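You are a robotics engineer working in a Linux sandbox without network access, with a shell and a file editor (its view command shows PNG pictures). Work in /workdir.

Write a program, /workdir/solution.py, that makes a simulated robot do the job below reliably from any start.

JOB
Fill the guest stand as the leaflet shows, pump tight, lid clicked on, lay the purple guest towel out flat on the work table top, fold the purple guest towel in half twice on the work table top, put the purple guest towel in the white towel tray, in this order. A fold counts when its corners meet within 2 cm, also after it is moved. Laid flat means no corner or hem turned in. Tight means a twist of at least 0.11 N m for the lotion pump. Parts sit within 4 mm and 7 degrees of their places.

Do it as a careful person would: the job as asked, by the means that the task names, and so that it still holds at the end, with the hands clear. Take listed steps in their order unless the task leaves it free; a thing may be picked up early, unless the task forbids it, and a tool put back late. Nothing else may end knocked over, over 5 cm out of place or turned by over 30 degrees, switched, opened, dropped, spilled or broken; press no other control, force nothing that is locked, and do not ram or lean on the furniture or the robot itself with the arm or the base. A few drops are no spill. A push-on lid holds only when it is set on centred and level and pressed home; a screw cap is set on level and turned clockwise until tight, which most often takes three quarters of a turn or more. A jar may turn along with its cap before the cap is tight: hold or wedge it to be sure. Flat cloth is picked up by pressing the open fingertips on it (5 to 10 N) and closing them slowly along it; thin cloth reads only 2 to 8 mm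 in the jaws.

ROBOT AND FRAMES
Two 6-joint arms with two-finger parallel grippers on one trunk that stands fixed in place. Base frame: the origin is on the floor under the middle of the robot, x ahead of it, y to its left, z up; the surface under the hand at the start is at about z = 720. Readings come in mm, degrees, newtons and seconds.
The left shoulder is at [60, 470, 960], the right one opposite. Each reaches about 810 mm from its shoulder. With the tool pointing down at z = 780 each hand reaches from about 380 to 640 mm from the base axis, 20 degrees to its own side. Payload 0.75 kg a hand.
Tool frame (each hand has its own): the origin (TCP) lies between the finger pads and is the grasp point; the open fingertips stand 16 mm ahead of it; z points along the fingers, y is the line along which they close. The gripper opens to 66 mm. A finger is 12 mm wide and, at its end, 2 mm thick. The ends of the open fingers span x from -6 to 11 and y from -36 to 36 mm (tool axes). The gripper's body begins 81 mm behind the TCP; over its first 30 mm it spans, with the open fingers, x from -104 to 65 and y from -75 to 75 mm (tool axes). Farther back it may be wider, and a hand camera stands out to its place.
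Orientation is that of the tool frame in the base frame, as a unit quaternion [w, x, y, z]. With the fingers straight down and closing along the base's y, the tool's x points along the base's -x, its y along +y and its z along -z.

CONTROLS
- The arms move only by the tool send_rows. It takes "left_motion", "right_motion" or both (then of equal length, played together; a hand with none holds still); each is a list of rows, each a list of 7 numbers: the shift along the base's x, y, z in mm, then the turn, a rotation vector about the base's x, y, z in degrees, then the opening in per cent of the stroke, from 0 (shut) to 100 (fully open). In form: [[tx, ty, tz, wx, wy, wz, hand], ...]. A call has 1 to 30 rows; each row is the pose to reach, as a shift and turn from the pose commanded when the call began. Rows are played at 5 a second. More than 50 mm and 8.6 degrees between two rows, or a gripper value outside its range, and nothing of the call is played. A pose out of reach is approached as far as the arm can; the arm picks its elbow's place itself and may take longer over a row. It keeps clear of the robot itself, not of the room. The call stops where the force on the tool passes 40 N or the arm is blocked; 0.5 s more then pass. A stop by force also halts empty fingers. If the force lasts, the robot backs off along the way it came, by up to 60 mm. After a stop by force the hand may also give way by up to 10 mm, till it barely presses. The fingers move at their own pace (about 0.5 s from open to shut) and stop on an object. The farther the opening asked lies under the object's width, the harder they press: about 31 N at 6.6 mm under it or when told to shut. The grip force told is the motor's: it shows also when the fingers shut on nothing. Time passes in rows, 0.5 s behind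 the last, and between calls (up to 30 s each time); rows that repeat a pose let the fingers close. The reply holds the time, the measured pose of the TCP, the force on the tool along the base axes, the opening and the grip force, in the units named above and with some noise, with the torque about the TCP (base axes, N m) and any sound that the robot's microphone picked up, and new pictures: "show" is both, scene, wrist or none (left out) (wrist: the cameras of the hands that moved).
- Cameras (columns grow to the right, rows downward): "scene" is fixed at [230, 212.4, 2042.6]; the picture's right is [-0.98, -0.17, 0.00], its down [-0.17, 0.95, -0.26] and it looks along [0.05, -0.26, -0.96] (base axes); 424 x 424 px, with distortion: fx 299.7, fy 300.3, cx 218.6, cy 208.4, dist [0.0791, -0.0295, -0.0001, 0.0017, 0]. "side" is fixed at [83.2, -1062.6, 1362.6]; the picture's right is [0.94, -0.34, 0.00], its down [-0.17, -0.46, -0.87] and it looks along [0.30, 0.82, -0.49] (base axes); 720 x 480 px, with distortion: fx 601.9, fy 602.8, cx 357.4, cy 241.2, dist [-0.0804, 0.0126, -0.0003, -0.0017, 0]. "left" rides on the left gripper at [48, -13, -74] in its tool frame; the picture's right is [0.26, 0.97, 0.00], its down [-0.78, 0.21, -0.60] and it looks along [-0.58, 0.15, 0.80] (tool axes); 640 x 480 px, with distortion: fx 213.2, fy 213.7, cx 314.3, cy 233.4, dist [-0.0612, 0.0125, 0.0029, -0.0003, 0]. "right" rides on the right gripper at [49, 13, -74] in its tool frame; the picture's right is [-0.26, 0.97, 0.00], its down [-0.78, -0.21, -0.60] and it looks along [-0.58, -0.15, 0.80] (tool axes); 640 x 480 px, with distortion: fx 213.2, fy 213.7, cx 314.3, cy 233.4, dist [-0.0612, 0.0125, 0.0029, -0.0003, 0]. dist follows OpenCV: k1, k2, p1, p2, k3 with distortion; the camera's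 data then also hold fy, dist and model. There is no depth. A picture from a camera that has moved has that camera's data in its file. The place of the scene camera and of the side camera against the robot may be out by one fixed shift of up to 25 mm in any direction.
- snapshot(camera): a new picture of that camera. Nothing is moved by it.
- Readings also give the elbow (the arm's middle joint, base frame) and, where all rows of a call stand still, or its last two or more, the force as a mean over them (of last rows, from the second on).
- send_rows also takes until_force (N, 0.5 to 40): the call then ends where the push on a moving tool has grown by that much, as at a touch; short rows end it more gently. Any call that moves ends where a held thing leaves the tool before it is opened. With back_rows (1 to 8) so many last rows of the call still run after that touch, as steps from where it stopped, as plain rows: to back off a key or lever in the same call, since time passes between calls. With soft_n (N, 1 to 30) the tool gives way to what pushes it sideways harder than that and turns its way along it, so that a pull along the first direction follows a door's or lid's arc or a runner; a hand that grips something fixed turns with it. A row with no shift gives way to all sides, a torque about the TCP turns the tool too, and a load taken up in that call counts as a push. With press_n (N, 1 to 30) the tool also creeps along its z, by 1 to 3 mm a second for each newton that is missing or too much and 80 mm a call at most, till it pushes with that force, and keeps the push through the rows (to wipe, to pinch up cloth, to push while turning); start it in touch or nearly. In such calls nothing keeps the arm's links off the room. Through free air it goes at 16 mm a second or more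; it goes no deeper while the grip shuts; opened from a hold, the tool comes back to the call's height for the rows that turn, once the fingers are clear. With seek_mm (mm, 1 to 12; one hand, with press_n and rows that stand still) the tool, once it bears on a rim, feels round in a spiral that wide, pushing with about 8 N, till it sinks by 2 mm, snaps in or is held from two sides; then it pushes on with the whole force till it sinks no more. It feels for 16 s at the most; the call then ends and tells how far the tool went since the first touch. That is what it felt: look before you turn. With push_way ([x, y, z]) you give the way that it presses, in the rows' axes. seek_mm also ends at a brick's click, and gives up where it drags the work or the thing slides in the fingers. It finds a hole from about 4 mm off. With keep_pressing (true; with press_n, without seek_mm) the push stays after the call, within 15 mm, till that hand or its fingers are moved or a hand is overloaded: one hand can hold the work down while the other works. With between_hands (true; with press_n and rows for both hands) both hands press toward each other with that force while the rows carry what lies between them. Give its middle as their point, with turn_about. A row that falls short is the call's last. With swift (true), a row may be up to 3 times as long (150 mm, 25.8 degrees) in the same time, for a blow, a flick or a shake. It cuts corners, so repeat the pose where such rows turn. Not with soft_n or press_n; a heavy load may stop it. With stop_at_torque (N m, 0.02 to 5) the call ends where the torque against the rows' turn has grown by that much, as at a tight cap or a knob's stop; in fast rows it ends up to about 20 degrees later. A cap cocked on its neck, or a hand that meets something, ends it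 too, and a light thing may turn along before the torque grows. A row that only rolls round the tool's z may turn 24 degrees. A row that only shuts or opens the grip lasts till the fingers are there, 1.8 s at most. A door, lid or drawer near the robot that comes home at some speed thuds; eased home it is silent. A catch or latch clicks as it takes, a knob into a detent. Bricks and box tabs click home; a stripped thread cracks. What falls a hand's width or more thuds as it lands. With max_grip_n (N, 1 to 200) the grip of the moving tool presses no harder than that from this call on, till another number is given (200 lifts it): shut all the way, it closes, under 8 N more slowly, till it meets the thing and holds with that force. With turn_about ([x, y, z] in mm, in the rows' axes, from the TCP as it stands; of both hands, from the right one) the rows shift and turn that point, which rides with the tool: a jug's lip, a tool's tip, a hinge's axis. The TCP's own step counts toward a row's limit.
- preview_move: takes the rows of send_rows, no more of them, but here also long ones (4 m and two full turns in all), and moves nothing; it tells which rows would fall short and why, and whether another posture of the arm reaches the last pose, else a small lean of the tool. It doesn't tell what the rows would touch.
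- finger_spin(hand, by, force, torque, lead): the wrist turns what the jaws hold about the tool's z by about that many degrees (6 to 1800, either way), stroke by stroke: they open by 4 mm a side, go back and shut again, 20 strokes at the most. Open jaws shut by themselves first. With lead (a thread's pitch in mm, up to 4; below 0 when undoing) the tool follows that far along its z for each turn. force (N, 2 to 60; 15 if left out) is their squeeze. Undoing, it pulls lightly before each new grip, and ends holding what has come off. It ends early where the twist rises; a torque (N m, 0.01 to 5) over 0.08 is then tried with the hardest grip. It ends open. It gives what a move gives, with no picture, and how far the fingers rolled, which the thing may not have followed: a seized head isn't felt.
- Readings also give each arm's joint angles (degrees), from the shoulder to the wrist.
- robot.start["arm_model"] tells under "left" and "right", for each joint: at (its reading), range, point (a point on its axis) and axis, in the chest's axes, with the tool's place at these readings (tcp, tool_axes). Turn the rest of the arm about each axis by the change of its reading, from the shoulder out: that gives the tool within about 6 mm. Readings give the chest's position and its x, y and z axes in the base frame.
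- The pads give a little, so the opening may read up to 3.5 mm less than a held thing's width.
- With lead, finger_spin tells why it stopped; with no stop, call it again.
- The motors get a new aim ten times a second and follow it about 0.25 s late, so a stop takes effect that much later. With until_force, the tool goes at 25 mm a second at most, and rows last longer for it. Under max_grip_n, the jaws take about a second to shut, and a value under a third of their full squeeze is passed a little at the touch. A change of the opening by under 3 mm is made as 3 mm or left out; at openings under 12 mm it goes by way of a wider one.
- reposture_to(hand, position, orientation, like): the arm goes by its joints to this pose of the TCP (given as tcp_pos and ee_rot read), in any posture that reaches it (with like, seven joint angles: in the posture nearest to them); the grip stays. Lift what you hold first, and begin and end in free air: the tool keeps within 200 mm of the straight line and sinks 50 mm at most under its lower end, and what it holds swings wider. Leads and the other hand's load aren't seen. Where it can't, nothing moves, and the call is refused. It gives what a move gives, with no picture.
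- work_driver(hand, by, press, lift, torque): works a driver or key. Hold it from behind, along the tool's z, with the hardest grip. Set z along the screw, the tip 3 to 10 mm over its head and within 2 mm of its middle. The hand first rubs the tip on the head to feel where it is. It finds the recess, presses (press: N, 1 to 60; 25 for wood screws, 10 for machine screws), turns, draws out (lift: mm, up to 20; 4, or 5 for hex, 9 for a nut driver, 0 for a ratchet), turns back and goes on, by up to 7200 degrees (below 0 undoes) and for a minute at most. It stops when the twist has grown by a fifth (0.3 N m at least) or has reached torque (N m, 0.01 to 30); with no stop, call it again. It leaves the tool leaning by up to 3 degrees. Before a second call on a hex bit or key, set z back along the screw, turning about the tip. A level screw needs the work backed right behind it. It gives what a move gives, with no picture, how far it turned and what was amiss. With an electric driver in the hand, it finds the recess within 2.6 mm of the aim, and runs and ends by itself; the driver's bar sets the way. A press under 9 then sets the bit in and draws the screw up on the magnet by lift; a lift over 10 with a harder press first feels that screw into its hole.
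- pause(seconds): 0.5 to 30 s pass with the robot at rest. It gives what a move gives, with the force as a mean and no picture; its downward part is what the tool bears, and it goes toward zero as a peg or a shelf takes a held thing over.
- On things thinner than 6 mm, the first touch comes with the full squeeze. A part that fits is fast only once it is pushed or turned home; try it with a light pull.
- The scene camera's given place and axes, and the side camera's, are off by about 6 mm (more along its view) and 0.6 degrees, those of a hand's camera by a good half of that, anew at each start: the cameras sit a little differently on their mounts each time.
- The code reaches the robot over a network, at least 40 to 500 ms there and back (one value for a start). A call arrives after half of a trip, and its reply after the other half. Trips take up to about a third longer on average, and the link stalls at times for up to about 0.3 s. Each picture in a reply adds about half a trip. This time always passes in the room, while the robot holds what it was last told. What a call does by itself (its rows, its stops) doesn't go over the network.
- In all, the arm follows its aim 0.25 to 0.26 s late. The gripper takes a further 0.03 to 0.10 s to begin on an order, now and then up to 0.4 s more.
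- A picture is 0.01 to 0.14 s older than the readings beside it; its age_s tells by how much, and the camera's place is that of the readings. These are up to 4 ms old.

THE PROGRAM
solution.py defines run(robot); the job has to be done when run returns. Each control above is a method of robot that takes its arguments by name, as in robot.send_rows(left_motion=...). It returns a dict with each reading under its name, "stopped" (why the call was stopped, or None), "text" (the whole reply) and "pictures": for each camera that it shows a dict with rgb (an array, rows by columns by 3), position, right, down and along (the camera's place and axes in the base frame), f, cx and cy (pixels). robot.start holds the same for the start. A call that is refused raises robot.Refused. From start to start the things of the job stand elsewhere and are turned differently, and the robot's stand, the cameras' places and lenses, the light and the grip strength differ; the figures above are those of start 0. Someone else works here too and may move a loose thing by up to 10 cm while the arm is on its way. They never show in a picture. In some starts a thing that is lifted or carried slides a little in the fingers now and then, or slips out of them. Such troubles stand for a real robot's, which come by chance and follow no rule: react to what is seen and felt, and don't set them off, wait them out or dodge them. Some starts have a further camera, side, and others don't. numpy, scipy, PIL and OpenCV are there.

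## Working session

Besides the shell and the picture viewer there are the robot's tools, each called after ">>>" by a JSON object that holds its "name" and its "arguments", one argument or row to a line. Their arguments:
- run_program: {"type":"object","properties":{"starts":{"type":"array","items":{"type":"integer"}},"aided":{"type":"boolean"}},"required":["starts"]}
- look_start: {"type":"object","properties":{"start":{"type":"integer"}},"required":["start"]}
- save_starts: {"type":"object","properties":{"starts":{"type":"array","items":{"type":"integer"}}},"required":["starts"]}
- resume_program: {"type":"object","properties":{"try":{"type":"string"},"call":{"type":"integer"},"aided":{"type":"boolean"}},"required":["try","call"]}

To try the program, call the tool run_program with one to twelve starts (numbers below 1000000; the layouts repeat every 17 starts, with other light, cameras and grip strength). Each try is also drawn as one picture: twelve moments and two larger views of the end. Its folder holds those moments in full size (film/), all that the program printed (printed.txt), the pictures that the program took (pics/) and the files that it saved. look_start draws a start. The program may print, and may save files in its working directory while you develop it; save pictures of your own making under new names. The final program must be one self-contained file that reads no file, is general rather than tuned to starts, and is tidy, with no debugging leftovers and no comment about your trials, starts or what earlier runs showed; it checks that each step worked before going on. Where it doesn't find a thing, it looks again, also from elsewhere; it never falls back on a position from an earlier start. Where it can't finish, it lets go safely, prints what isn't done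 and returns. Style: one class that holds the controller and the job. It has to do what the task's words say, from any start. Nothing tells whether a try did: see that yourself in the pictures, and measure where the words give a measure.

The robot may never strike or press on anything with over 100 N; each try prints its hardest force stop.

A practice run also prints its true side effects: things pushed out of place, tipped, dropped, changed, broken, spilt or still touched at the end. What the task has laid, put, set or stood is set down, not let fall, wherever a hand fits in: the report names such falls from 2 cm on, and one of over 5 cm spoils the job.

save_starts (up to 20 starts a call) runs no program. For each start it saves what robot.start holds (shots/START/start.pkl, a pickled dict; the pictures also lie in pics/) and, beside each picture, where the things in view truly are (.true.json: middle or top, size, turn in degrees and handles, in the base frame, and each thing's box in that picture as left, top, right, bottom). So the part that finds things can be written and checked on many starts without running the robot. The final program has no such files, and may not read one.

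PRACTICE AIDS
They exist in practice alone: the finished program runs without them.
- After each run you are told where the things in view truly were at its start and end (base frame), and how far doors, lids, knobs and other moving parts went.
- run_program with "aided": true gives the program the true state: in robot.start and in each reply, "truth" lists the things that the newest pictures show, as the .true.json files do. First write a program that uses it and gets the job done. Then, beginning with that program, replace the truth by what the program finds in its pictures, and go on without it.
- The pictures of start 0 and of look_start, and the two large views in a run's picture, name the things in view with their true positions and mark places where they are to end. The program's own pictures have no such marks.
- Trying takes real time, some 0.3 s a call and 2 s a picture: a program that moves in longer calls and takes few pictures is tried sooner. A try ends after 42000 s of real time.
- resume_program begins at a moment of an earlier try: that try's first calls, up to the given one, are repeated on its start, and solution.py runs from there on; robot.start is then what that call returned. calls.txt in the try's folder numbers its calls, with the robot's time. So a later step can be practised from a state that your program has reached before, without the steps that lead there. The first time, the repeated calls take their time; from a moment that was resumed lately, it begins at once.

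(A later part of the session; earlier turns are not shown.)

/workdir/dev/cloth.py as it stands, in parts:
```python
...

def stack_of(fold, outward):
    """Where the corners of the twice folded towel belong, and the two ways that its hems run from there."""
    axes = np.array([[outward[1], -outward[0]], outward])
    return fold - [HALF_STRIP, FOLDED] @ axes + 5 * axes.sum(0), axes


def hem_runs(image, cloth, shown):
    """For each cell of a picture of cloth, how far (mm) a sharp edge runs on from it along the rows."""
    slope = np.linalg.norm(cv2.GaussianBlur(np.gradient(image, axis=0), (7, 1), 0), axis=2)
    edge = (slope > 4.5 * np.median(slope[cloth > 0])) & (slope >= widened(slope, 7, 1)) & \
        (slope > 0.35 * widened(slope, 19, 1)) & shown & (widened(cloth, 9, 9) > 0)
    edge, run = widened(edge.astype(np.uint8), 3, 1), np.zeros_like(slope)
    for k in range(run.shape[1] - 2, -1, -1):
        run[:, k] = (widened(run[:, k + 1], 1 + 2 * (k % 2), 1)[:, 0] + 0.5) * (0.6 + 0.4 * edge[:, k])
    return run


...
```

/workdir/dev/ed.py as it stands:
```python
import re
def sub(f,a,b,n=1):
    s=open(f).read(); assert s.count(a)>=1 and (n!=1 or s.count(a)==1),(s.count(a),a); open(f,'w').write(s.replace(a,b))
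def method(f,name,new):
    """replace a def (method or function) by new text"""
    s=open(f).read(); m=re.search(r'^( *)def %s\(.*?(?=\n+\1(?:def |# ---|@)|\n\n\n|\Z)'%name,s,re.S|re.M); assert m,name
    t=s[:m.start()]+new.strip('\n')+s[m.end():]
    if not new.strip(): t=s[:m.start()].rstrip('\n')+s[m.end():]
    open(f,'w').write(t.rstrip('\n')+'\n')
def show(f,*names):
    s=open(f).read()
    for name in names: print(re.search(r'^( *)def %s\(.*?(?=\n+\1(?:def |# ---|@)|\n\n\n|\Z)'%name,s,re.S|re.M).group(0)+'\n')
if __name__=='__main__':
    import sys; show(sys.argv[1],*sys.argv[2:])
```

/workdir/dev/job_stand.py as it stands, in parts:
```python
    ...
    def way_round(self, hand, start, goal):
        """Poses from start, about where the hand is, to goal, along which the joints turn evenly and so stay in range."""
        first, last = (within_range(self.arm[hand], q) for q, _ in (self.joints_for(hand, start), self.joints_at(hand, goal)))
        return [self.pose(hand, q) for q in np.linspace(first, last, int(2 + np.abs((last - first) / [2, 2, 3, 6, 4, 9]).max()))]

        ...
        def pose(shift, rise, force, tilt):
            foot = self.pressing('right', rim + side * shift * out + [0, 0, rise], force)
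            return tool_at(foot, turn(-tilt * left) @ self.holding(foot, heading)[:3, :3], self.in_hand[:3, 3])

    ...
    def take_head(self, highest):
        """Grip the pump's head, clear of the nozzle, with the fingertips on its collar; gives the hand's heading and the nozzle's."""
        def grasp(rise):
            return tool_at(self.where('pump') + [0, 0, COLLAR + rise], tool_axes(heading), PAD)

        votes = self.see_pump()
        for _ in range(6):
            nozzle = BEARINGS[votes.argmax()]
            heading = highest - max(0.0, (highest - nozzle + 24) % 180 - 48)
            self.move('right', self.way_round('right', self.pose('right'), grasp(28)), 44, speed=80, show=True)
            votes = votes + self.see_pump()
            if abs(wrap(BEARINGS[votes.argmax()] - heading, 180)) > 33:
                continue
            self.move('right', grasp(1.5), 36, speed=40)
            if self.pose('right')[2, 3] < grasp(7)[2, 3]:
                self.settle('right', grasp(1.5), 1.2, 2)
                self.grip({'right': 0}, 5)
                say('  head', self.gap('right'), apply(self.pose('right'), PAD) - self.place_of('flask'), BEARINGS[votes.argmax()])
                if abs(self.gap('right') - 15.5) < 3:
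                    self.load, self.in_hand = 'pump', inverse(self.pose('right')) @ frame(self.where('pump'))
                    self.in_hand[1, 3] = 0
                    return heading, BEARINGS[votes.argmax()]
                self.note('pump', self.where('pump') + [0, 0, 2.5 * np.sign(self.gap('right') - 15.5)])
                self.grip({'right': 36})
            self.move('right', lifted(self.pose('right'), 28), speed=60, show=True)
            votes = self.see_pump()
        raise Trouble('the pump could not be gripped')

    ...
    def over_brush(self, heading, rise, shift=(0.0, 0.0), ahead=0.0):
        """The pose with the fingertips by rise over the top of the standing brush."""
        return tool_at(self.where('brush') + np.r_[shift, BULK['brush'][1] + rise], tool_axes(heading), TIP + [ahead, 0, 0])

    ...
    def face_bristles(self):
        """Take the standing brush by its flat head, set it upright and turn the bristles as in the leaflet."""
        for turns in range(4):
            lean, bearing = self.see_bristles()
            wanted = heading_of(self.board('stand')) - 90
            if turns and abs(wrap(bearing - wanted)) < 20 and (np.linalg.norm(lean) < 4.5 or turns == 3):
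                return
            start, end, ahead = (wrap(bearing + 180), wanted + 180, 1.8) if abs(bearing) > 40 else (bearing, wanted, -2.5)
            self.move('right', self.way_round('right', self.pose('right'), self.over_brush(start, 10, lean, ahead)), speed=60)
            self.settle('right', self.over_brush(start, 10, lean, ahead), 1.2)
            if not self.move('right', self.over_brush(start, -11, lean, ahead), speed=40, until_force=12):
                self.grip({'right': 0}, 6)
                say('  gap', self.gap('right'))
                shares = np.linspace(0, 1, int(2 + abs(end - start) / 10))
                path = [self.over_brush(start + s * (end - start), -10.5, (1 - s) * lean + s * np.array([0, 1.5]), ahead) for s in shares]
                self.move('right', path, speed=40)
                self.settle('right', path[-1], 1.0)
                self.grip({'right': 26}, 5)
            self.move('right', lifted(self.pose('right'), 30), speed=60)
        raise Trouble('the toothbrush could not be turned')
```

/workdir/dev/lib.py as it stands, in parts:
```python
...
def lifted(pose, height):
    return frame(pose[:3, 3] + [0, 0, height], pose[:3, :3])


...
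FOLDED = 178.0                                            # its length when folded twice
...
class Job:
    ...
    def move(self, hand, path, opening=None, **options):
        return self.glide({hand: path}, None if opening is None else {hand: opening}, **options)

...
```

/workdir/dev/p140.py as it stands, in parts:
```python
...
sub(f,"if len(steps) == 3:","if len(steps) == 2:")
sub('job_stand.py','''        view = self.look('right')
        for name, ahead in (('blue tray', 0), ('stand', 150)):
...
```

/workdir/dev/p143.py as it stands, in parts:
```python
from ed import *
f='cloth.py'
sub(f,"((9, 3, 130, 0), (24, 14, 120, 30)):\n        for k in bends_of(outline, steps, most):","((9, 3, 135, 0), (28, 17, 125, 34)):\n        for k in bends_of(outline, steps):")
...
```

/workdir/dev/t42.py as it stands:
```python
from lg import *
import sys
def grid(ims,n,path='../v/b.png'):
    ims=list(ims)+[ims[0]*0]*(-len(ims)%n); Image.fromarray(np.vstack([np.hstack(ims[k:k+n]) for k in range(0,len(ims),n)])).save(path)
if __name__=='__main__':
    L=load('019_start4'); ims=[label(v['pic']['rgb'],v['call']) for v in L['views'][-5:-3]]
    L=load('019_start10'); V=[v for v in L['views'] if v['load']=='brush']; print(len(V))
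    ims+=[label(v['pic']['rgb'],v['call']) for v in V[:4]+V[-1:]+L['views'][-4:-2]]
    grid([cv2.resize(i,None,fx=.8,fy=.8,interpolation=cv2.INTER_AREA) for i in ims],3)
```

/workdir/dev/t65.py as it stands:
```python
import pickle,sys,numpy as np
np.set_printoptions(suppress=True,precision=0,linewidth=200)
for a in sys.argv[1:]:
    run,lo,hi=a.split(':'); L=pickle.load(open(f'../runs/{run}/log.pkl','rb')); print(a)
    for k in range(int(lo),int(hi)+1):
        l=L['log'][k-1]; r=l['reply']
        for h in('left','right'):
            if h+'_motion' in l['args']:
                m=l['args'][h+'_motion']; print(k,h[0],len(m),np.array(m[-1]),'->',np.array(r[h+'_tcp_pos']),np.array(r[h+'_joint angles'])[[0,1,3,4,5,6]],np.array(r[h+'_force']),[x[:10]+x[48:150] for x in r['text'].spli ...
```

View /workdir/v/b.png

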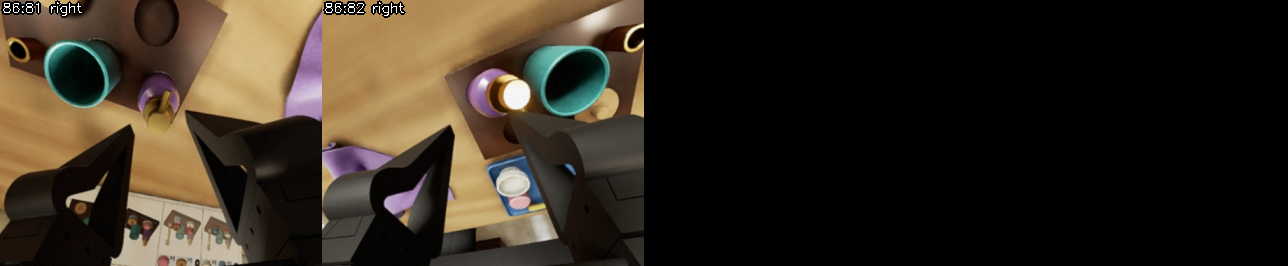

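```bash
cd /workdir/dev; cat things.py | head -90; grep -n "PAD\b.*=\|TIP\b.*=" core.py arms.py | head; python - <<'E'
import glob,re
for f in sorted(glob.glob('../runs/05[348]*/log.txt')):
    t=open(f).read()
    if '== screw' not in t: continue
    a=t.split('== set the pump')[1].split('== screw')
    turn=[l for l in a[0].splitlines() if l.startswith('  turn')]
    loads=[l.split('[')[1].split(']')[0] for l in a[0].splitlines() if l.startswith('    load')]
    seen=[l for l in a[1].splitlines() if 'pump seen' in l][:2]
    print(f[8:19],loads[0],'|',loads[-1],'|',turn[-1][2:] if turn else '','|',[re.sub(r'\s+',' ',s[12:80]) for s in seen][:1])
E
```

```text
# ---------------------------------------------------------------- the round things

DARKER, LIGHTER, ANY = (-1, 0, 0), (1, 0, 0), (0, 0, 0)

# grip: (width, height of the fingertips); solids: (radius, foot, top); rings: (radius, height, side that shows, change of Lab outward);
# skin: change of Lab across the silhouette; tint: redness, blueness and their spreads, found at spots: (radius, height).
THINGS = {
    'mug': SimpleNamespace(
        grip=(51.0, 52.0), solids=[(25.5, 0, 75)], skin=(0, 0.9, -0.4), tint=(-0.78, 0.28, 0.2, 0.2), spots=[(24, 75), (18, 75)],
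        rings=[(25.9, 75, 'all', (-0.6, 0.8, 0)), (22.6, 75, 'all', LIGHTER), (25.5, 0, 'near', (0, 0.9, -0.4))]),
    'flask': SimpleNamespace(
        grip=(42.0, 36.0), solids=[(21, 0, 56.3), (9.5, 64, 76)], skin=(0, -0.7, 0.7), tint=(0.09, 0.64, 0.14, 0.24), spots=[(17, 60), (12, 64), (7, 76)],
        rings=[(4.75, 76, 'all', LIGHTER), (9.5, 76, 'all', ANY), (21, 56.3, 'far', ANY), (21, 56.3, 'near', DARKER),
               (20.8, 0, 'near', (0, -0.7, 0.7))]),
    'pot': SimpleNamespace(
        grip=(46.0, 21.0), solids=[(23, 0, 40)], skin=DARKER, tint=(-0.22, 0.39, 0.15, 0.16), spots=[(22, 40), (7, 34)],
        rings=[(23, 40, 'all', DARKER), (19.9, 40, 'all', LIGHTER), (23, 0, 'near', DARKER)]),
    'dish': SimpleNamespace(
        grip=(58.0, 15.0), solids=[(29, 14, 28), (21.7, 0, 14)], skin=DARKER, tint=(-0.16, 0.33, 0.14, 0.16), spots=[(27, 28), (18, 22), (8, 22)],
        rings=[(29, 28, 'far', DARKER), (25.5, 28, 'all', LIGHTER), (28.7, 14, 'near', DARKER)]),
    'soap': SimpleNamespace(
        grip=(43.0, 12.5), solids=[(21.5, 2, 20)], skin=(-0.5, -0.85, 0), tint=(0.08, 0.37, 0.22, 0.16), spots=[(17, 22), (8, 22)],
        rings=[(21.5, 20, 'far', (-0.5, -0.85, 0)), (21.5, 2, 'near', (-0.5, -0.85, 0))]),
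    'lid': SimpleNamespace(
        grip=(13.0, 14.5), solids=[(26, 0, 12), (6.5, 12, 24)], skin=(-0.7, 0, -0.7), tint=(-0.04, 0.04, 0.14, 0.16), spots=[(22, 12), (14, 12)],
        rings=[(26, 12, 'far', (-0.7, 0, -0.7)), (26, 0, 'near', (-0.7, 0, -0.7)), (6.5, 24, 'near', DARKER)]),
    'pump': SimpleNamespace(
        grip=(26.6, 38.0), solids=[(13.3, 33, 47.5), (8.5, 55, 65)], skin=(0, 0, -1), tint=(0.07, -0.36, 0.18, 0.32), spots=[(5, 65), (11, 47.5)],
        rings=[(13.3, 47.5, 'far', (0, 0, -1)), (12.6, 33, 'near', (0, 0, -1)), (8.5, 65, 'all', ANY)]),
    'brush': SimpleNamespace(grip=(12.0, 55.0), solids=[(6, 0, 155)], tint=(-0.08, -0.36, 0.14, 0.24)),
}
TUBE = SimpleNamespace(solids=[(2.7, 0, 12)], skin=DARKER, rings=[(2.7, 0, 'near', DARKER)] * 2)
PUMP_FOOT = 2.0      # the tip of the pump's tube stands this far over the tray's floor
PUMP_LOOSE = 39.0    # and this far over the flask's foot before it is screwed down
TWIST = 0.16         # N m at which the pump is taken to be tight
COLLAR, NOZZLE = 49.0, (25.0, 60.0)
BEARINGS = np.arange(-180, 180, 2.0)
FIXTURES = {'socket': [(9.5, 24, 50)], 'holder': [(9, 0, 45)], 'brush': [(7, 0, 125), (14, 125, 155)]}
BULK = {name: (max(s[0] for s in thing.solids), max(s[2] for s in thing.solids)) for name, thing in THINGS.items()}
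BULK.update(pump=(14, 65), brush=(10, 155))


def nozzle_votes(view, foot):
    """For each of BEARINGS, how much the view shows a gold bar with two edges that way from the head of the pump at foot."""
    out = np.c_[np.cos(np.radians(BEARINGS)), np.sin(np.radians(BEARINGS)), 0 * BEARINGS][:, None]
    axis = foot + [0, 0, NOZZLE[1]] + np.arange(10, NOZZLE[0])[:, None] * out
    across = unit(np.cross(out, axis - view.cam[:3, 3]))
    pixels = project(view.pic, view.cam, np.array([axis + side * across for side in np.arange(-4.5, 5)]))
    lab = sample(view.lab, pixels)
    crosswise, lengthwise = (np.linalg.norm(np.gradient(lab, axis=k), axis=-1) for k in (0, 2))
    edges = ((crosswise - lengthwise) / (crosswise + lengthwise + 6) * (1 - sample(view.hidden, pixels))).mean(2)
    gold = np.clip((lab[3:7, ..., 2].mean(0) - 5) / 10, 0, 1).mean(1)
    return gaussian_filter1d(np.minimum(edges[:4].max(0), edges[6:].max(0)) + 0.3 * gold, 1.2, mode='wrap')


def blocked(points, eye, cylinders):
    """Which points are hidden from eye by upright cylinders (x, y, radius, foot, top)."""
    way, hidden = eye - points, np.zeros(len(points), bool)
    rise = np.where(np.abs(way[:, 2]) < 1e-6, 1e-6, way[:, 2])
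    for x, y, radius, foot, top in cylinders:
        low, high = np.sort([(foot + 0.5 - points[:, 2]) / rise, (top - 0.5 - points[:, 2]) / rise], axis=0).clip(0, 1)
        out = points[:, :2] - [x, y]
        nearest = np.clip(-(out * way[:, :2]).sum(1) / (way[:, :2] ** 2).sum(1).clip(1e-6), low, high)
        hidden |= (high > low) & (np.linalg.norm(out + nearest[:, None] * way[:, :2], axis=1) < radius - 0.5)
    return hidden


def round_outline(thing, eye):
    """Chords of a round thing's edges that show from eye, in its own frame, and their contrasts."""
    parts = []
    for radius, height, side, contrast in thing.rings:
        chords = ring((0, 0, height), radius, int(12 + 1.5 * radius))
        near = ((eye - chords[:, 0])[:, :2] * chords[:, 0, :2]).sum(1) > 0
        parts.append((chords[{'all': near | ~near, 'near': near, 'far': ~near}[side]], contrast))
    distance, bearing = np.hypot(*eye[:2]), np.arctan2(eye[1], eye[0])
    for radius, foot, top in thing.solids:
        if distance > radius + 3:
            for sign, ends in ((-1, (top, foot)), (1, (foot, top))):
                a = bearing + sign * np.arccos(radius / distance)
                line = [np.array([radius * np.cos(a), radius * np.sin(a), z]) for z in ends]
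                parts.append((stroke(*line, int(2 + (top - foot) * distance / np.linalg.norm(eye) / 3)), thing.skin))
    chords = np.concatenate([c for c, _ in parts])
    contrast = np.concatenate([np.tile(k, (len(c), 1)) for c, k in parts]).astype(float)
    shown = ~blocked(chords[:, 0], eye, [(0, 0, *solid) for solid in thing.solids])
    return chords[shown], contrast[shown]


def brush_outline(eye):
arms.py:9:TIP = np.array([3.7, 0.0, 14.7])                          # middle of the fingertips in the tool frame
arms.py:10:PAD = np.array([2.0, 0.0, 14.7])                          # where a round thing's axis passes between them
053_start17  1.5 -0.1 53.8 |  1.1 -0.5 54.4 | turn -138 [ 0.2  1.3 35.9] [-1.2, -0.9, 3.9] 0.08 False | ['0.83 [ 0.1 0.4 37.6] TRUE pump [36. 72. 46.] tilt 0 yaw 106.0 TRUE ']
053_start20  2.3  0.  52.8 |  1.8  0.1 53.  | turn -132 [-0.9 -0.3 37. ] [7.4, 3.9, 5.2] 0.09 False | ['0.91 [-0.7 -0.2 38.3] TRUE pump [35. 72. 48.] tilt 0 yaw 107.0 TRUE ']
053_start21  3.   0.1 53.7 |  2.3 -0.4 54.1 | turn -135 [ 0.5  1.3 40.1] [1.3, 1.3, 0.4] 0.04 False | ['0.43 [ 0.6 1.1 39. ] TRUE pump [36. 73. 49.] tilt 0 yaw 108.0 TRUE ']
053_start23  2.3 -0.2 52.6 |  2.5 -0.4 52.8 | turn -139 [-1.4 -0.1 35.2] [8.4, 2.2, 4.8] 0.03 False | ['0.85 [-1.5 -0.2 37.4] TRUE pump [35. 70. 47.] tilt 0 yaw 99.0 TRUE f']
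053_start25  1.8 -0.2 53.1 |  2.3 -0.7 53.1 | turn -139 [ 0.5 -0.  35.8] [-2.3, -1.1, 1.8] 0.03 False | ['0.86 [ 0.4 -0.3 39.4] TRUE pump [35. 71. 47.] tilt 0 yaw 105.0 TRUE ']
053_start27  3.7  0.1 54.8 |  2.6 -0.4 55.5 | turn -140 [-0.5  2.2 35.5] [0.3, 0.0, 4.8] 0.08 False | ['0.87 [ 1. 0.8 37.6] TRUE pump [36. 72. 47.] tilt 0 yaw 101.0 TRUE ']
053_start28  3.8  0.1 54.  |  3.  -0.2 54.5 | turn -135 [ 0.7  1.3 36. ] [-1.0, 0.3, 3.4] 0.09 False | ['0.78 [-1.2 0.3 37.3] TRUE pump [36. 72. 48.] tilt 0 yaw 104.0 TRUE ']
053_start30  1.6 -0.  52.1 |  2.1 -0.4 52.  | turn -148 [ 0.8  1.5 37.3] [3.6, 0.4, 5.4] 0.04 False | ['0.67 [-3. 1.5 38. ] TRUE pump [36. 70. 48.] tilt 0 yaw 93.0 TRUE f']
053_start31  2.2 -0.  53.9 |  1.  -0.6 54.8 | turn -136 [ 0.8  1.8 35.8] [-2.4, -0.9, 4.9] 0.0 False | ['0.41 [-1.4 1.3 38.9] TRUE pump [35. 72. 47.] tilt 0 yaw 97.0 TRUE f']
053_start32  2.2 -0.  53.9 |  1.3 -0.3 54.7 | turn -135 [-0.8  1.4 35.8] [0.0, 0.1, 4.6] -0.01 False | ['0.8 [-0.1 0.9 39.2] TRUE pump [35. 72. 47.] tilt 0 yaw 101.0 TRUE f']
053_start33  1.7 -0.4 53.6 |  1.4 -0.8 54.  | turn -133 [-2.1  1.5 36.3] [9.0, 3.0, 6.7] 0.03 False | ['0.91 [-1.7 -0.1 36.6] TRUE pump [35. 71. 48.] tilt 0 yaw 103.0 TRUE ']
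054_start34  2.5  0.  55.1 |  2.5 -0.2 56.2 | turn -138 [-2.5 -1.2 37.5] [-5.4, -1.0, 1.6] 0.05 False | ['0.89 [ 1.1 -0.2 38.8] TRUE pump [36. 71. 47.] tilt 0 yaw 100.0 TRUE ']
054_start35  0.7 -0.1 52.6 | -0.2 -0.7 53.2 | turn -138 [-4.2  0.2 38.1] [0.8, -0.7, 1.2] -0.03 False | ['0.89 [-1.7 -0.1 38.3] TRUE pump [35. 70. 48.] tilt 0 yaw 107.0 TRUE ']
054_start36  0.7 -0.1 52.3 | -0.  -0.7 53.1 | turn -144 [-1.8 -0.2 37.5] [-4.0, 0.4, 0.9] 0.03 False | ['0.78 [-0.9 -1.5 37.6] TRUE pump [35. 71. 48.] tilt 0 yaw 103.0 TRUE ']
054_start37  1.  -0.2 52.7 |  0.3 -0.3 53.6 | turn -132 [-1.7 -1.3 35.2] [-4.8, -3.4, 0.8] 0.04 False | ['0.8 [-0.7 -1. 37.3] TRUE pump [35. 71. 47.] tilt 0 yaw 105.0 TRUE f']
054_start38  2.8 -0.  53.2 |  2.9 -0.8 53.8 | turn -135 [-4.1 -0.8 36.5] [-6.0, -2.8, 0.0] 0.08 False | ['0.76 [-0.4 -0.6 38.2] TRUE pump [35. 71. 47.] tilt 0 yaw 102.0 TRUE ']
054_start39  3.5  0.2 53.6 |  3.  -0.  53.8 | turn -136 [-2.9 -0.2 37.1] [1.5, -1.2, 2.2] 0.06 False | ['0.82 [-1. -0.8 37.5] TRUE pump [34. 71. 47.] tilt 0 yaw 106.0 TRUE ']
054_start40  3.2 -0.3 54.4 |  1.1 -0.4 55.1 | turn -138 [-0.4  0.5 34.8] [8.2, 3.9, 5.6] 0.02 False | ['0.46 [-1.4 1.7 38.6] TRUE pump [36. 71. 47.] tilt 0 yaw 101.0 TRUE ']
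054_start41  1.8 -0.1 53.6 |  1.1 -0.8 54.1 | turn -138 [ 1.4  0.8 34.9] [-2.4, -0.5, 5.8] 0.03 False | ['0.91 [-0.6 0.3 36.7] TRUE pump [36. 71. 47.] tilt 0 yaw 97.0 TRUE f']
054_start42  1.2 -0.3 52.9 |  0.4 -0.1 53.7 | turn -138 [-2.  -0.8 35.6] [-6.7, -2.3, 0.4] 0.07 False | ['0.6 [ 0.4 -0.5 39.7] TRUE pump [34. 70. 48.] tilt 0 yaw 106.0 TRUE f']
054_start43  0.2 -0.  53.1 |  0.  -0.8 54.8 | turn -139 [-1.  -0.6 35.7] [-7.8, -2.4, -0.4] 0.05 False | ['0.84 [-0.5 -1. 38.3] TRUE pump [36. 71. 48.] tilt 0 yaw 108.0 TRUE ']
054_start44  1.2  0.1 53.2 | -0.8 -0.5 53.6 | turn -140 [-0.9 -0.8 35. ] [8.0, 0.8, 6.5] 0.02 False | ['0.82 [-0.4 -1.3 36.8] TRUE pump [35. 70. 47.] tilt 0 yaw 102.0 TRUE ']
054_start45  3.1 -0.1 53.6 |  2.  -0.7 54.3 | turn -135 [-1.5 -0.2 35.3] [-0.5, -0.2, 2.8] 0.07 False | ['0.59 [-1.9 1.3 37.2] TRUE pump [35. 72. 47.] tilt 0 yaw 108.0 TRUE ']
058_start59  1.9 -0.4 53.1 |  1.5 -0.7 53.6 | turn -138 [-2.3  0.5 37.1] [2.1, -0.4, 1.8] 0.01 False | ['0.87 [-1. -0.8 37.1] TRUE pump [35. 70. 47.] tilt 0 yaw 102.0 TRUE ']
058_start79  2.8 -0.2 54.1 |  1.3 -0.4 54.7 | turn -136 [-1.   0.8 37.1] [-0.8, -1.0, -0.4] -0.03 False | ['0.82 [-0.5 -1.1 39.1] TRUE pump [35. 71. 48.] tilt 0 yaw 107.0 TRUE ']
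058_start80  2.8 -0.  53.5 |  1.6 -0.7 54.2 | turn -139 [-0.4  0.8 36.2] [-1.5, 0.0, 5.5] 0.01 False | ['0.89 [-1.7 0.6 36.2] TRUE pump [35. 72. 48.] tilt 0 yaw 100.0 TRUE ']
058_start84  2.8  0.  53.1 |  1.9 -0.6 53.8 | turn -132 [ 0.1 -0.7 36.2] [2.9, 1.2, 1.5] 0.0 False | ['0.82 [-0.2 -0.5 37.8] TRUE pump [36. 71. 48.] tilt 0 yaw 102.0 TRUE ']
058_start85  1.9  0.1 53.1 |  1.9  0.  53.2 | turn -138 [-1.6 -0.4 37.3] [-7.9, -2.6, 1.3] 0.02 False | ['0.89 [-0.4 -1. 38.1] TRUE pump [35. 71. 47.] tilt 0 yaw 105.0 TRUE ']
058_start86  9.1  0.1 58.2 | -1.2  0.7 54.5 | turn 40 [ 3.9  2.2 38.6] [-1.8, -0.7, 0.7] 0.01 True | ['0.84 [-0. 0. 38.7] TRUE pump [24. 70. 49.] tilt 0 yaw -84.0 TRUE ']
058_start87  1.6 -0.3 54.1 |  1.5 -0.6 54.7 | turn -143 [-0.2 -0.8 34.6] [-8.8, -1.3, 4.1] 0.07 False | ['0.48 [ 1.2 -0.9 37.5] TRUE pump [36. 70. 47.] tilt 0 yaw 98.0 TRUE f']
058_start88  2.9  0.3 53.5 |  2.1 -0.6 54.5 | turn -131 [-0.5 -0.5 35.3] [-6.5, -3.2, 2.3] 0.07 False | ['0.87 [-0.2 -0.9 37.9] TRUE pump [36. 71. 47.] tilt 0 yaw 105.0 TRUE ']
058_start89  2.8 -0.3 52.9 |  2.3 -0.3 53.3 | turn -135 [-1.7 -0.3 37.4] [-2.6, -1.1, 1.7] 0.03 False | ['0.82 [-1.6 -0.9 38.5] TRUE pump [35. 71. 48.] tilt 0 yaw 106.0 TRUE ']
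058_start90  2.4 -0.4 53.8 |  1.9 -0.5 54.1 | turn -136 [ 0.8  1.1 35.6] [-0.9, 0.3, 2.4] 0.06 False | ['0.87 [ 0.3 0.6 36.3] TRUE pump [36. 73. 47.] tilt 0 yaw 110.0 TRUE ']
058_start91  1.1 -0.2 53.1 |  0.1 -0.9 54.4 | turn -139 [-3.  -1.2 34.7] [-2.5, -1.0, 2.6] 0.06 False | ['0.76 [-2.8 -0.4 38. ] TRUE pump [35. 70. 47.] tilt 0 yaw 101.0 TRUE ']
058_start92  1.8 -0.1 52.3 |  1.8 -0.5 52.6 | turn -138 [-1.8  0.3 37.4] [4.6, 1.3, 2.1] 0.04 False | ['0.48 [-2.2 -0.2 38.7] TRUE pump [34. 70. 48.] tilt 0 yaw 98.0 TRUE f']
```

```bash
cd /workdir/dev; cut -c1-200 ../runs/058_start86/log.txt | awk '/set the pump/{exit} {print}' | head -60; python t65.py 058_start86:10:36 | cut -c1-170
```

```text
== find the things (0) 0.0
== stand the mug in its well (3) 10.8
    load 33 0.33 [ 4.   0.4 83.7] [-1.  -0.1]
NOTE the mug slipped 10 27.1
    load 1 1.0 [ 1.5  1.7 65.6] [ 0. -0.]
    load 1 0.93 [ 1.2  1.8 65.7] [ 0.6 -0.2]
    load 1 0.98 [ 1.4  1.8 65.6] [0.1 0.1]
    load 1 0.96 [ 1.3  1.7 65.6] [ 0.4 -0.4]
    load 1 0.94 [ 1.2  1.8 65.7] [ 0.  -0.2]
    load 1 0.96 [ 1.4  1.9 65.6] [-0.   0.1]
  aligned 5 [-0.1  0.1  0.6]
  lowered -3.785521606895145 [-1.1 -0.4  2.2] [0.6, -0.2, -3.5]
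  seated [0.3 0.3 1.1] [-1.9, -0.4, 7.4]
check mug [-0.1  0.   1.3] 0.83 TRUE mug [29. -3. 10.] tilt 0 yaw -72.0
== stand the flask in its well (36) 77.7
    load 1 0.67 [ 2.4  1.1 52.1] [-0.2 -0.2]
    load 1 0.74 [ 1.9  1.3 52.1] [ 0.2 -0.2]
    load 1 0.72 [ 1.9  1.4 52.1] [-0.1 -0.4]
    load 1 0.68 [ 1.9  1.5 52.1] [-0.1  0.3]
    load 1 0.71 [ 1.8  1.6 52.1] [-0.1 -0.5]
    load 1 0.73 [ 1.9  1.6 52.1] [-0.   0.2]
  aligned 5 [ 0.2 -0.9  0.1]
  lowered -0.9040724043358068 [-0.6 -0.2  5.1] [4.8, 2.1, -3.0]
  seated [-0.2  0.5  0.8] [-2.9, -0.8, 6.8]
check flask [-0.4  0.4  0.3] 0.7 TRUE flask [30. 71. 10.] tilt 0 yaw 19.0
058_start86:10:36
10 r 14 [163.  -5.  37.   0.  -1.   1.  47.] -> [ 546. -392.  819.] [ 8. 36. 84.  2. 58. 14.] [-5. -1.  4.] 
11 r 6 [-0.  0. 20.  0. -0.  0. 47.] -> [ 546. -390.  834.] [ 9. 35. 83.  2. 60. 14.] [-7. -1. -1.] 
12 r 14 [-164.  -24.  -48.   -4.   -1.   60.   47.] -> [ 385. -415.  798.] [  9.  15. 126.   1.  36. -46.] [-1. -0. 14.] 
13 r 5 [ -3.  -2. -10.  -0.   0.   0.  47.] -> [ 385. -415.  787.] [  9.  17. 127.   1.  34. -46.] [ 0.  0. 12.] 
14 r 3 [-2.  0.  0.  0.  0. -1. 47.] -> [ 384. -415.  788.] [  9.  17. 127.   2.  34. -46.] [-2. -1. 10.] 
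15 r 6 [ -2.  -0. -10.   0.   0.  -0.  47.] -> [ 384. -416.  780.] [  9.  18. 127.   2.  33. -46.] [ 3.  0. 14.] 
16 r 2 [ 3.  0.  2.  0. -1. -0. 47.] -> [ 384. -416.  780.] [  9.  18. 127.   2.  33. -46.] [ 0. -0. 13.] 
17 r 5 [ 0.  0.  0.  0.  0.  0. 96.] -> [ 382. -416.  777.] [  9.  19. 127.   2.  33. -46.] [-1. -0.  1.] 
18 r 6 [-3.  0. 40.  0.  0. -0. 96.] -> [ 378. -416.  815.] [  9.  12. 126.   2.  41. -46.] [ 2. -0. -0.] 
19 r 5 [  4.   0.  18.   0.  -0.  -9. 100.] -> [ 382. -416.  832.] [  9.  10. 125.   2.  44. -36.] [1. 1. 1.] 
20 r 5 [ -1.  -2. -22.   0.   0.  -0. 100.] -> [ 379. -418.  808.] [  8.  14. 126.   2.  40. -37.] [-2.  0. -0.] 
21 r 3 [  1.   1.   2.  -0.  -0.   0. 100.] -> [ 382. -416.  814.] [  9.  13. 126.   2.  40. -37.] [1. 0. 1.] 
22 r 2 [  0.  -0.  -0.  -0.  -0.  -0. 100.] -> [ 382. -417.  811.] [  8.  13. 126.   2.  39. -37.] [-3. -0. -1.] 
23 r 7 [  0.  -1. -31.  -0.   0.  -0. 100.] -> [ 380. -418.  778.] [  8.  19. 127.   2.  33. -37.] [ 0. -0. -3.] 
24 r 3 [  1.  -0.   1.  -0.  -0.   0. 100.] -> [ 382. -418.  781.] [  8.  18. 127.   2.  33. -37.] [ 3. -0. -1.] 
25 r 7 [ 0.  0.  0.  0.  0.  0. 47.] -> [ 383. -418.  781.] [  8.  18. 127.   2.  33. -37.] [ 3.  0. -1.] 
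26 r 16 [162.  29.  37.   3.   1. -49.  47.] -> [ 540. -388.  811.] [ 9. 36. 85.  2. 58. 14.] [-3. -1. -2.] 
27 r 5 [ 4. -4. -7.  0.  0.  0. 47.] -> [ 546. -394.  802.] [ 8. 38. 84.  2. 57. 12.] [-2. -1. -1.] 
28 r 2 [ 0.  0. -0. -0.  0. -0. 47.] -> [ 546. -393.  804.] [ 8. 38. 83.  2. 58. 13.] [-1.  0. -2.] 
29 r 2 [-0. -0. -0. -0. -0.  0. 47.] -> [ 547. -393.  805.] [ 8. 38. 83.  2. 57. 13.] [ 6.  1. -1.] 
30 r 2 [-0. -0. -0. -0.  0.  0. 47.] -> [ 546. -394.  804.] [ 8. 38. 83.  2. 58. 13.] [ 1.  0. -1.] 
31 r 2 [-0. -0. -0. -0.  0. -0. 47.] -> [ 545. -393.  803.] [ 8. 38. 83.  2. 58. 13.] [-1.  0.  0.] 
32 r 6 [  0.  -0. -12.  -0.  -0.  -0.  47.] -> [ 544. -394.  787.] [ 8. 40. 84.  2. 56. 13.] [ 1. -0. -4.] 
33 r 5 [-1. -0. -9. -0.  0. -0. 47.] -> [ 545. -393.  786.] [ 8. 40. 84.  2. 55. 13.] [-2. -0.  7.] 
34 r 2 [ 2.  0.  4.  0. -0. -0. 47.] -> [ 545. -393.  786.] [ 8. 40. 84.  2. 55. 13.] [1. 0. 5.] 
35 r 5 [ 0.  0.  0.  0.  0.  0. 97.] -> [ 545. -393.  786.] [ 8. 40. 84.  2. 55. 13.] [ 1.  1. -1.] 
36 r 6 [-1.  0. 40.  0. -0. -0. 97.] -> [ 546. -393.  828.] [ 8. 35. 83.  2. 60. 13.] [-8. -0. -1.] 
```

```bash
cd /workdir/dev; cut -c1-200 ../runs/058_start88/log.txt | awk '/stand the pot/,/stand the dish/' | head -70; cat dd.py | head -40
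```

```text
== stand the pot in its well (178) 436.4
    load 1 0.82 [ 6.5 -0.3 33.3] [ 0.1 -0.1]
    load 1 0.8 [ 6.4 -0.4 33.4] [ 0.2 -0.1]
    load 1 0.8 [ 6.4 -0.3 33.4] [0.1 0. ]
    load 1 0.83 [ 6.4 -0.3 33.4] [ 0.2 -0.5]
    load 1 0.82 [ 6.3 -0.4 33.4] [-0.1  0.3]
  aligned 4 [-0.1 -0.3  0.3]
  lowered 5.763489925387489 [ 4.1  1.1 11.8] [0.0, 1.3, 1.1]
    load 33 0.78 [ 9.6  0.1 32.1] [-6.7  2.8]
    load 1 0.75 [ 9.4  0.1 32.1] [ 0.2 -0.3]
    load 1 0.75 [ 9.3  0.1 32.1] [ 0. -0.]
    load 1 0.78 [ 9.3  0.1 32.2] [0.1 0.1]
    load 1 0.76 [ 9.3  0.1 32.2] [0.1 0.2]
    load 1 0.77 [ 9.3  0.1 32.1] [0.1 0.4]
  aligned 5 [-0.8  0.3 -0.8]
  lowered 7.347460010080908 [ 2.8  1.5 13.3] [-2.1, -0.4, 9.4]
    load 33 0.6 [11.4  0.4 31.2] [-3.8  2.2]
    load 1 0.76 [11.3  0.4 31.1] [0.4 0. ]
    load 1 0.78 [11.1  0.4 31.2] [-0.1  0.2]
    load 1 0.8 [11.   0.5 31.1] [0.  0.1]
    load 1 0.8 [11.   0.5 31.1] [-0.1  0.1]
    load 1 0.77 [11.3  0.5 31. ] [-0.4  0. ]
  aligned 5 [0.1 0.4 0.2]
  lowered 5.9170209093421136 [ 2.4  0.5 11.9] [-2.6, -0.9, 9.4]
    load 1 0.66 [11.6  0.5 30.9] [-0.5 -0.1]
    load 1 0.67 [11.7  0.5 30.9] [-0.4  0.2]
  aligned 1 [0.3 0.3 0.6]
  lowered 6.030194646264249 [ 2.3  0.4 12. ] [-3.8, -0.3, 8.1]
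    load 1 0.74 [11.9  0.6 30.6] [-0.2 -0.3]
    load 1 0.75 [12.   0.5 30.6] [-0.1 -0. ]
    load 1 0.74 [11.9  0.5 30.7] [-0.1 -0.3]
    load 1 0.67 [12.   0.5 30.7] [0.1 0.1]
    load 1 0.67 [12.   0.5 30.6] [0.1 0. ]
  aligned 4 [0.4 0.6 0. ]
    load 1 0.65 [12.   0.6 30.4] [0.2 0.3]
  lowered 7.738833959240537 [ 2.1 -1.  13.7] [2.2, 1.2, 5.7]
    load 1 0.71 [12.1  0.5 30.6] [-0.   0.2]
    load 1 0.66 [12.2  0.5 30.6] [-0.4  0.6]
    load 1 0.69 [12.2  0.5 30.5] [ 0.1 -0.2]
    load 1 0.67 [12.3  0.6 30.4] [-0.1  0.3]
    load 1 0.69 [12.2  0.5 30.4] [-0.   0.1]
  aligned 4 [-0.9 -0.1 -0.5]
    load 1 0.69 [11.9  0.6 30.5] [0.2 0.5]
  lowered 7.562037693136631 [ 4.2  0.4 13.6] [3.5, 0.4, 4.6]
    load 1 0.75 [12.3  0.5 30.4] [-0.4  0.9]
    load 1 0.64 [12.3  0.4 30.5] [ 0.1 -0.4]
    load 1 0.63 [12.4  0.4 30.4] [0. 0.]
  aligned 2 [-1.   0.5 -0.4]
    load 1 0.67 [12.2  0.6 30.3] [0.1 0.6]
  lowered 7.900137347338045 [ 3.3 -0.3 13.9] [1.9, 2.0, 4.2]
    load 1 0.67 [12.5  0.6 30.3] [-0.2  0.2]
    load 1 0.65 [12.5  0.4 30.3] [-0.1  0.3]
  aligned 1 [ 0.2  0.2 -0.5]
    load 33 0.55 [12.8  0.5 29.5] [-1.3  1.5]
  lowered 7.588523404683315 [ 3.4  0.2 13.6] [2.8, 1.3, 6.6]
NOTE the pot would not go into its place 234 548.3
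    load 1 0.87 [ 4.6 -0.1 34.9] [-0.  -0.6]
    load 1 0.86 [ 4.3 -0.2 35.1] [-0.4 -0.3]
  aligned 1 [ 0.2 -0.1  0. ]
  lowered -0.7814511895373926 [ 0.8 -0.6  5.2] [0.6, -0.1, -2.3]
  seated [ 1.8 -0.1  0.1] [-0.9, -0.5, 4.6]
check pot [ 1.1 -0.2  0.4] 0.79 TRUE pot [-31. -52.  10.] tilt 0 yaw -52.0
== stand the dish in its well (257) 604.5
from t42 import *
import re,io,os
np.set_printoptions(suppress=True,linewidth=200,precision=1)
def runs(*ns):
    for n in ns:
        for f in sorted(glob.glob(f'../data/{n}*.pkl')): yield (f[8:11]+':'+f[17:-4],*pickle.load(open(f,'rb')))
def V(v):
    pic=dict(v['pic'],rgb=np.array(Image.open(io.BytesIO(v['png'])).convert('RGB'))); m=finger_mask(pic,v['mount'],v['gap']); cam=v['pose']@v['mount']; col=table_colour(pic,cam,m)
    return SimpleNamespace(pic=pic,cam=cam,lab=lab_image(pic['rgb']),hidden=m,covered=m,hand=v['hand'],tint=tint_of(pic['rgb'],v['table'] if col is None else col),c=v['c'],tips=apply(v['pose'],TIP),call=v['call'],pose=v['pose'])
def at(D,hand,call): return V([v for v in D if v['hand']==hand and v['call']<=call][-1])
def after(D,hand,call): return V([v for v in D if v['hand']==hand and v['call']>call][0])
def callof(l): return int(re.search(r'(\d+) \(\d+\)',l).group(1))
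def cof(l): return np.array(eval(re.findall(r'\) (\[\[.*?\]\])',l)[0]),float)
def folds1(T):
    for i,l in enumerate(T):
        if l.startswith('NOTE deep'):
            dn=[x for x in T[i:i+12] if x.startswith('down')]
            if not dn: continue
            t0=[x for x in T[:i] if x.startswith('top')][-1]; t1=[x for x in T[i:] if x.startswith('top')][0]; t=cof(t0); k=np.argsort(-t[:,2]); top,bot=k[:2],k[2:]
            top=top[np.argsort(t[top,1])]; bot=bot[np.argsort(t[bot,1])]
            yield i,[bot[0],top[0],top[1],bot[1]],callof(t0),callof(t1),callof(dn[0]),[float(v) for v in re.findall(r'-?[\d.]+',l)]
```

```bash
cd /workdir/dev; cat > /tmp/p.py <<'E'
from ed import *
sub('job_stand.py','''            self.move('right', self.way_round('right', self.pose('right'), grasp(28)), 44, speed=80, show=True)
''','''            clear = lifted(self.pose('right'), max(0.0, grasp(45)[2, 3] - self.pose('right')[2, 3]))
            self.move('right', self.way_round('right', clear, grasp(45)) + [grasp(29)], 44, speed=80, show=True)
''')
sub('job_stand.py','''self.pose('right'), self.over_brush(start, 10, lean, ahead)), speed=60)''','''self.pose('right'), self.over_brush(start, 28, lean, ahead)), speed=60)''')
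E
PYTHONPATH=. python /tmp/p.py
cat > t106.py <<'E'
import glob,re,sys
for f in sorted(glob.glob('../runs/%s*/log.txt'%sys.argv[1])):
    o=[]; lays=0
    for l in open(f):
        if l.startswith('seen'): lays+=1
        if l.startswith('NOTE deep'): o.append('| views %d'%lays); lays=0
        m=re.match(r'(FOLDED|TRAY|END) SPREAD (\d+)\.0 (\d+)',l)
        if m: o.append(f'{m[1][0]}{m[2]}@{m[3]}')
        m=re.match(r'NOTE layers (\d+) (\d+)',l)
        if m: o.append(f'({m[2]})')
        if l.startswith('== find the towel'): o.append('t0=%s'%l.split()[-1])
        if 'STOP' in l and ('limit' in l or 'reach' in l or 'other arm' in l): o.append('STOP@'+l.split()[1])
    print(f[8:-8],' '.join(o))
E
python t106.py 058; python t92.py 058 | tail -26
```

```text
058_start59 t0=503.7 | views 4 F12@346 (14) T15@361 (16) E15@366
058_start79 t0=507.2 STOP@289 | views 4 F18@383 (25) (20) | views 8 F24@605 (26) (27) | views 9
058_start80 t0=597.5 STOP@255 | views 4 F18@377 (20) (18) T15@394 (18) E15@399
058_start84 t0=601.2 | views 4 F46@370 (15) T27@385 (32) (29) | views 8 F12@517 (14) T19@532 (24) (22) | views 6 F16@661 (15) T16@676 (8) E16@681
058_start85 t0=527.7 | views 5 F71@417 (38) (36) | views 7 F11@585 (13) T12@600 (14) E12@606
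058_start86 E253@254
058_start87 t0=488.9 | views 3 F19@323 (21) (4) T30@339 (33) (36) | views 13 F10@676 (13) T19@692 (24) (19) E19@698
058_start88 t0=710.0 | views 7 F10@509 (15) T7@524 (9) E7@529
058_start89 t0=642.1 | views 11 F19@568 (20) (13) T21@584 (10) E21@589
058_start90 t0=516.6 STOP@255 | views 3 F18@359 (8) T15@375 (11) E15@380
058_start91 t0=540.8 | views 5 F15@402 (16) T17@418 (21) (20) | views 7 F13@571 (10) T9@586 (9) E9@591
058_start92 t0=575.5 | views 4 F13@366 (16) T11@381 (15) E11@386
058 59 R,L   5,  6   7,-17 | B-A C-D flap   1,  5   0, -2  -2,  8 short  1 | 12 15.0 ['6.2']
058 79 R,L  15, -1  -2,-16 | B-A C-D flap  13, -1  -1,  2   1, 16 short  6 | 18 ['6.5']
058 79 R,L   9, -2   4,-14 | B-A C-D flap   2, -2   4,  1   4, 22 short 15 | 24 ['6.3']
058 80 R,L   9, -7   1,-15 | B-A C-D flap   5, -5   5, -6   5, 12 short 17 | 18 15.0 ['6.2']
058 84 R,L  -1, -3   6,-12 | B-A C-D flap  -5, -3   4,-45   8, 22 short  3 | 46 27.0 ['9.6']
058 84 R,L  12, -7   9,-15 | B-A C-D flap   8, -5  10, -5   2,  1 short  1 | 12 19.0 ['6.0']
058 84 R,L   1, -2  -1,-14 | B-A C-D flap   0,  1   2,-10   6, -9 short -1 | 16 16.0 ['7.3']
058 85 R,L   2, -2 -44,-19 | B-A C-D flap   2, -2  25, 44  36, 30 short  9 | 71 ['6.1']
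058 85 R,L   1, -7  -0,-16 | B-A C-D flap  -0, -7   1, -5   1,  5 short  6 | 11 12.0 ['6.1']
058 87 R,L  22, -1   7,-19 | B-A C-D flap  17, -8   5,  3  -2,  4 short  4 | 19 30.0 ['6.4']
058 87 R,L  11, -5  -2,-16 | B-A C-D flap   9, -5  -3, -2   0,  6 short  2 | 10 19.0 ['7.4']
058 88 R,L   1,  4  -8,-22 | B-A C-D flap  -0,  5 -10, -3   3,  1 short  4 | 10 7.0 ['5.6']
058 89 R,L  -6, -3   2,-12 | B-A C-D flap  -8, -5   5, -7   4,-13 short -2 | 19 21.0 ['6.2']
058 90 R,L   5,-14  -2,-15 | B-A C-D flap   2,-13   2, -6   6, -7 short -1 | 18 15.0 ['6.4']
058 91 R,L  -2, -3  -5,-14 | B-A C-D flap  -5, -3  -7, -2   1, 11 short  8 | 15 17.0 ['6.8']
058 91 R,L  -2, -8  -3,-20 | B-A C-D flap  -2, -8  -6,  2  -4,  6 short  5 | 13 9.0 ['6.5']
058 92 R,L   5, -5   1, -9 | B-A C-D flap   2, -6  -3, -6   0,  8 short  5 | 13 11.0 ['6.6']
[  5.1  -3.6  -1.6 -15.6   2.4  -3.6   1.9  -2.8   4.    7.2   4.8]
[  4.8  -2.9  -0.  -15.1   1.8  -4.8   1.5  -3.2   2.    6.5   4. ]
[ 7.   4.5 11.4  3.1  6.3  4.5  7.6 15.6  8.7 10.8  5.1]
[ -2.2 -37.4] [1.5 0.2]
```

```bash
cd /workdir/dev; cat t98.py t99.py; python - <<'E'
s=open('cloth.py').read(); i=s.index('def stack_of'); print(s[i-5:] if s.index('def hem_runs')>i else s[s.index('def hem_runs'):])
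E
python t98.py 058 2>&1 | tail -2
```

```text
# collect the layer views of runs into ../data/layers_NNN.pkl
from dd import *
for n in sys.argv[1:]:
    out=[]
    for d in sorted(glob.glob(f'../runs/{n}_*')):
        T=open(d+'/log.txt').read().splitlines()
        if not any(l.startswith('NOTE layers') for l in T): continue
        L=load(d[8:])
        for l in T:
            if l.startswith(('FOLDED','TRAY')): c=cof(l); tag=l[0]; k=0
            if l.startswith('NOTE layers'):
                call=int(l.split()[4]); v=[v for v in L['views'] if v['call']==call][0]; w=view_of(L,v); ang=heading_of(v['pose'])+45+(25 if k else 0); k+=1
                if len(l.split())>5: ang=float(l.split()[5])
                left=turn([0,0,ang])[:2,0]; del w.lab
                out.append((f'{d[17:]}:{call}{tag}',w,c,np.array([[left[1],-left[0]],left])))
        del L
    pickle.dump(out,open(f'../data/layers_{n}.pkl','wb')); print(len(out))
from dd import *
import lib
sp=lambda c:cdist(c[:,:2],c[:,:2]).max(initial=0); ims=[]
for name,v,c,ax in pickle.load(open(f'../data/layers_{sys.argv[1]}.pkl','rb'))[int(os.environ.get('A',0)):][:36]:
    p=c[:,:2].mean(0); z=c[:,2].mean(); cs=layer_corners(v,p,ax,z); steps=np.arange(-45,70,.5); P=p+steps[:,None,None]*ax[0]+steps[None,:,None]*ax[1]
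    im=sample(v.pic['rgb'],project(v.pic,v.cam,np.dstack([P,np.full(P.shape[:2],z)]))).copy()
    for q in cs: cv2.circle(im,tuple(((q-p)@ax.T*2+90).astype(int)[::-1].tolist()),5,(255,0,0),1)
    ims.append(label(im[::-1,::-1],'%s %.0f / %.0f'%(name,sp(cs),sp(c))))
grid(ims,7)
ze


def stack_of(fold, outward):
    """Where the corners of the twice folded towel belong, and the two ways that its hems run from there."""
    axes = np.array([[outward[1], -outward[0]], outward])
    return fold - [HALF_STRIP, FOLDED] @ axes + 5 * axes.sum(0), axes


def hem_runs(image, cloth, shown):
    """For each cell of a picture of cloth, how far (mm) a sharp edge runs on from it along the rows."""
    slope = np.linalg.norm(cv2.GaussianBlur(np.gradient(image, axis=0), (7, 1), 0), axis=2)
    edge = (slope > 4.5 * np.median(slope[cloth > 0])) & (slope >= widened(slope, 7, 1)) & \
        (slope > 0.35 * widened(slope, 19, 1)) & shown & (widened(cloth, 9, 9) > 0)
    edge, run = widened(edge.astype(np.uint8), 3, 1), np.zeros_like(slope)
    for k in range(run.shape[1] - 2, -1, -1):
        run[:, k] = (widened(run[:, k + 1], 1 + 2 * (k % 2), 1)[:, 0] + 0.5) * (0.6 + 0.4 * edge[:, k])
    return run


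def widened(image, rows, columns):
    return cv2.dilate(image, np.ones((rows, columns), np.uint8))


def layer_corners(view, point, axes, level):
    """The corners of the folded towel's layers that show from above point: where two hems end together."""
    steps = np.arange(-45, 70, 0.5)
    points = point + steps[:, None, None] * axes[0] + steps[None, :, None] * axes[1]
    pixels = project(view.pic, view.cam, np.dstack([points, np.full(points.shape[:2], level)]))
    shown = sample(1 - view.hidden, pixels, cv2.BORDER_CONSTANT) > 0
    cloth = shown & (sample(purple(view.tint), pixels) > 0.5)
    cloth = cv2.morphologyEx(cloth.astype(np.uint8), cv2.MORPH_OPEN, np.ones((5, 5), np.uint8))
    if not cloth.any():
        return np.zeros((0, 2))
    image = sample(np.sqrt(view.pic['rgb'].astype(np.float32) + 5), pixels)
    image = cv2.GaussianBlur(image, (0, 0), 1.3) - cv2.GaussianBlur(image, (0, 0), 5)
    runs = [hem_runs(*(part.swapaxes(0, k) for part in (image, cloth, shown))).swapaxes(0, k).copy() for k in (0, 1)]
    around = [widened(run, 9, 9) for run in runs]
    return np.concatenate([points[(runs[k] > 14) & (runs[k] >= around[k]) & (around[1 - k] > 7)] + 1.5 * axes[1 - k] for k in (0, 1)])

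42
```

```bash
cd /workdir/dev; A=6 python t99.py 058
```

```text
(no output)
```

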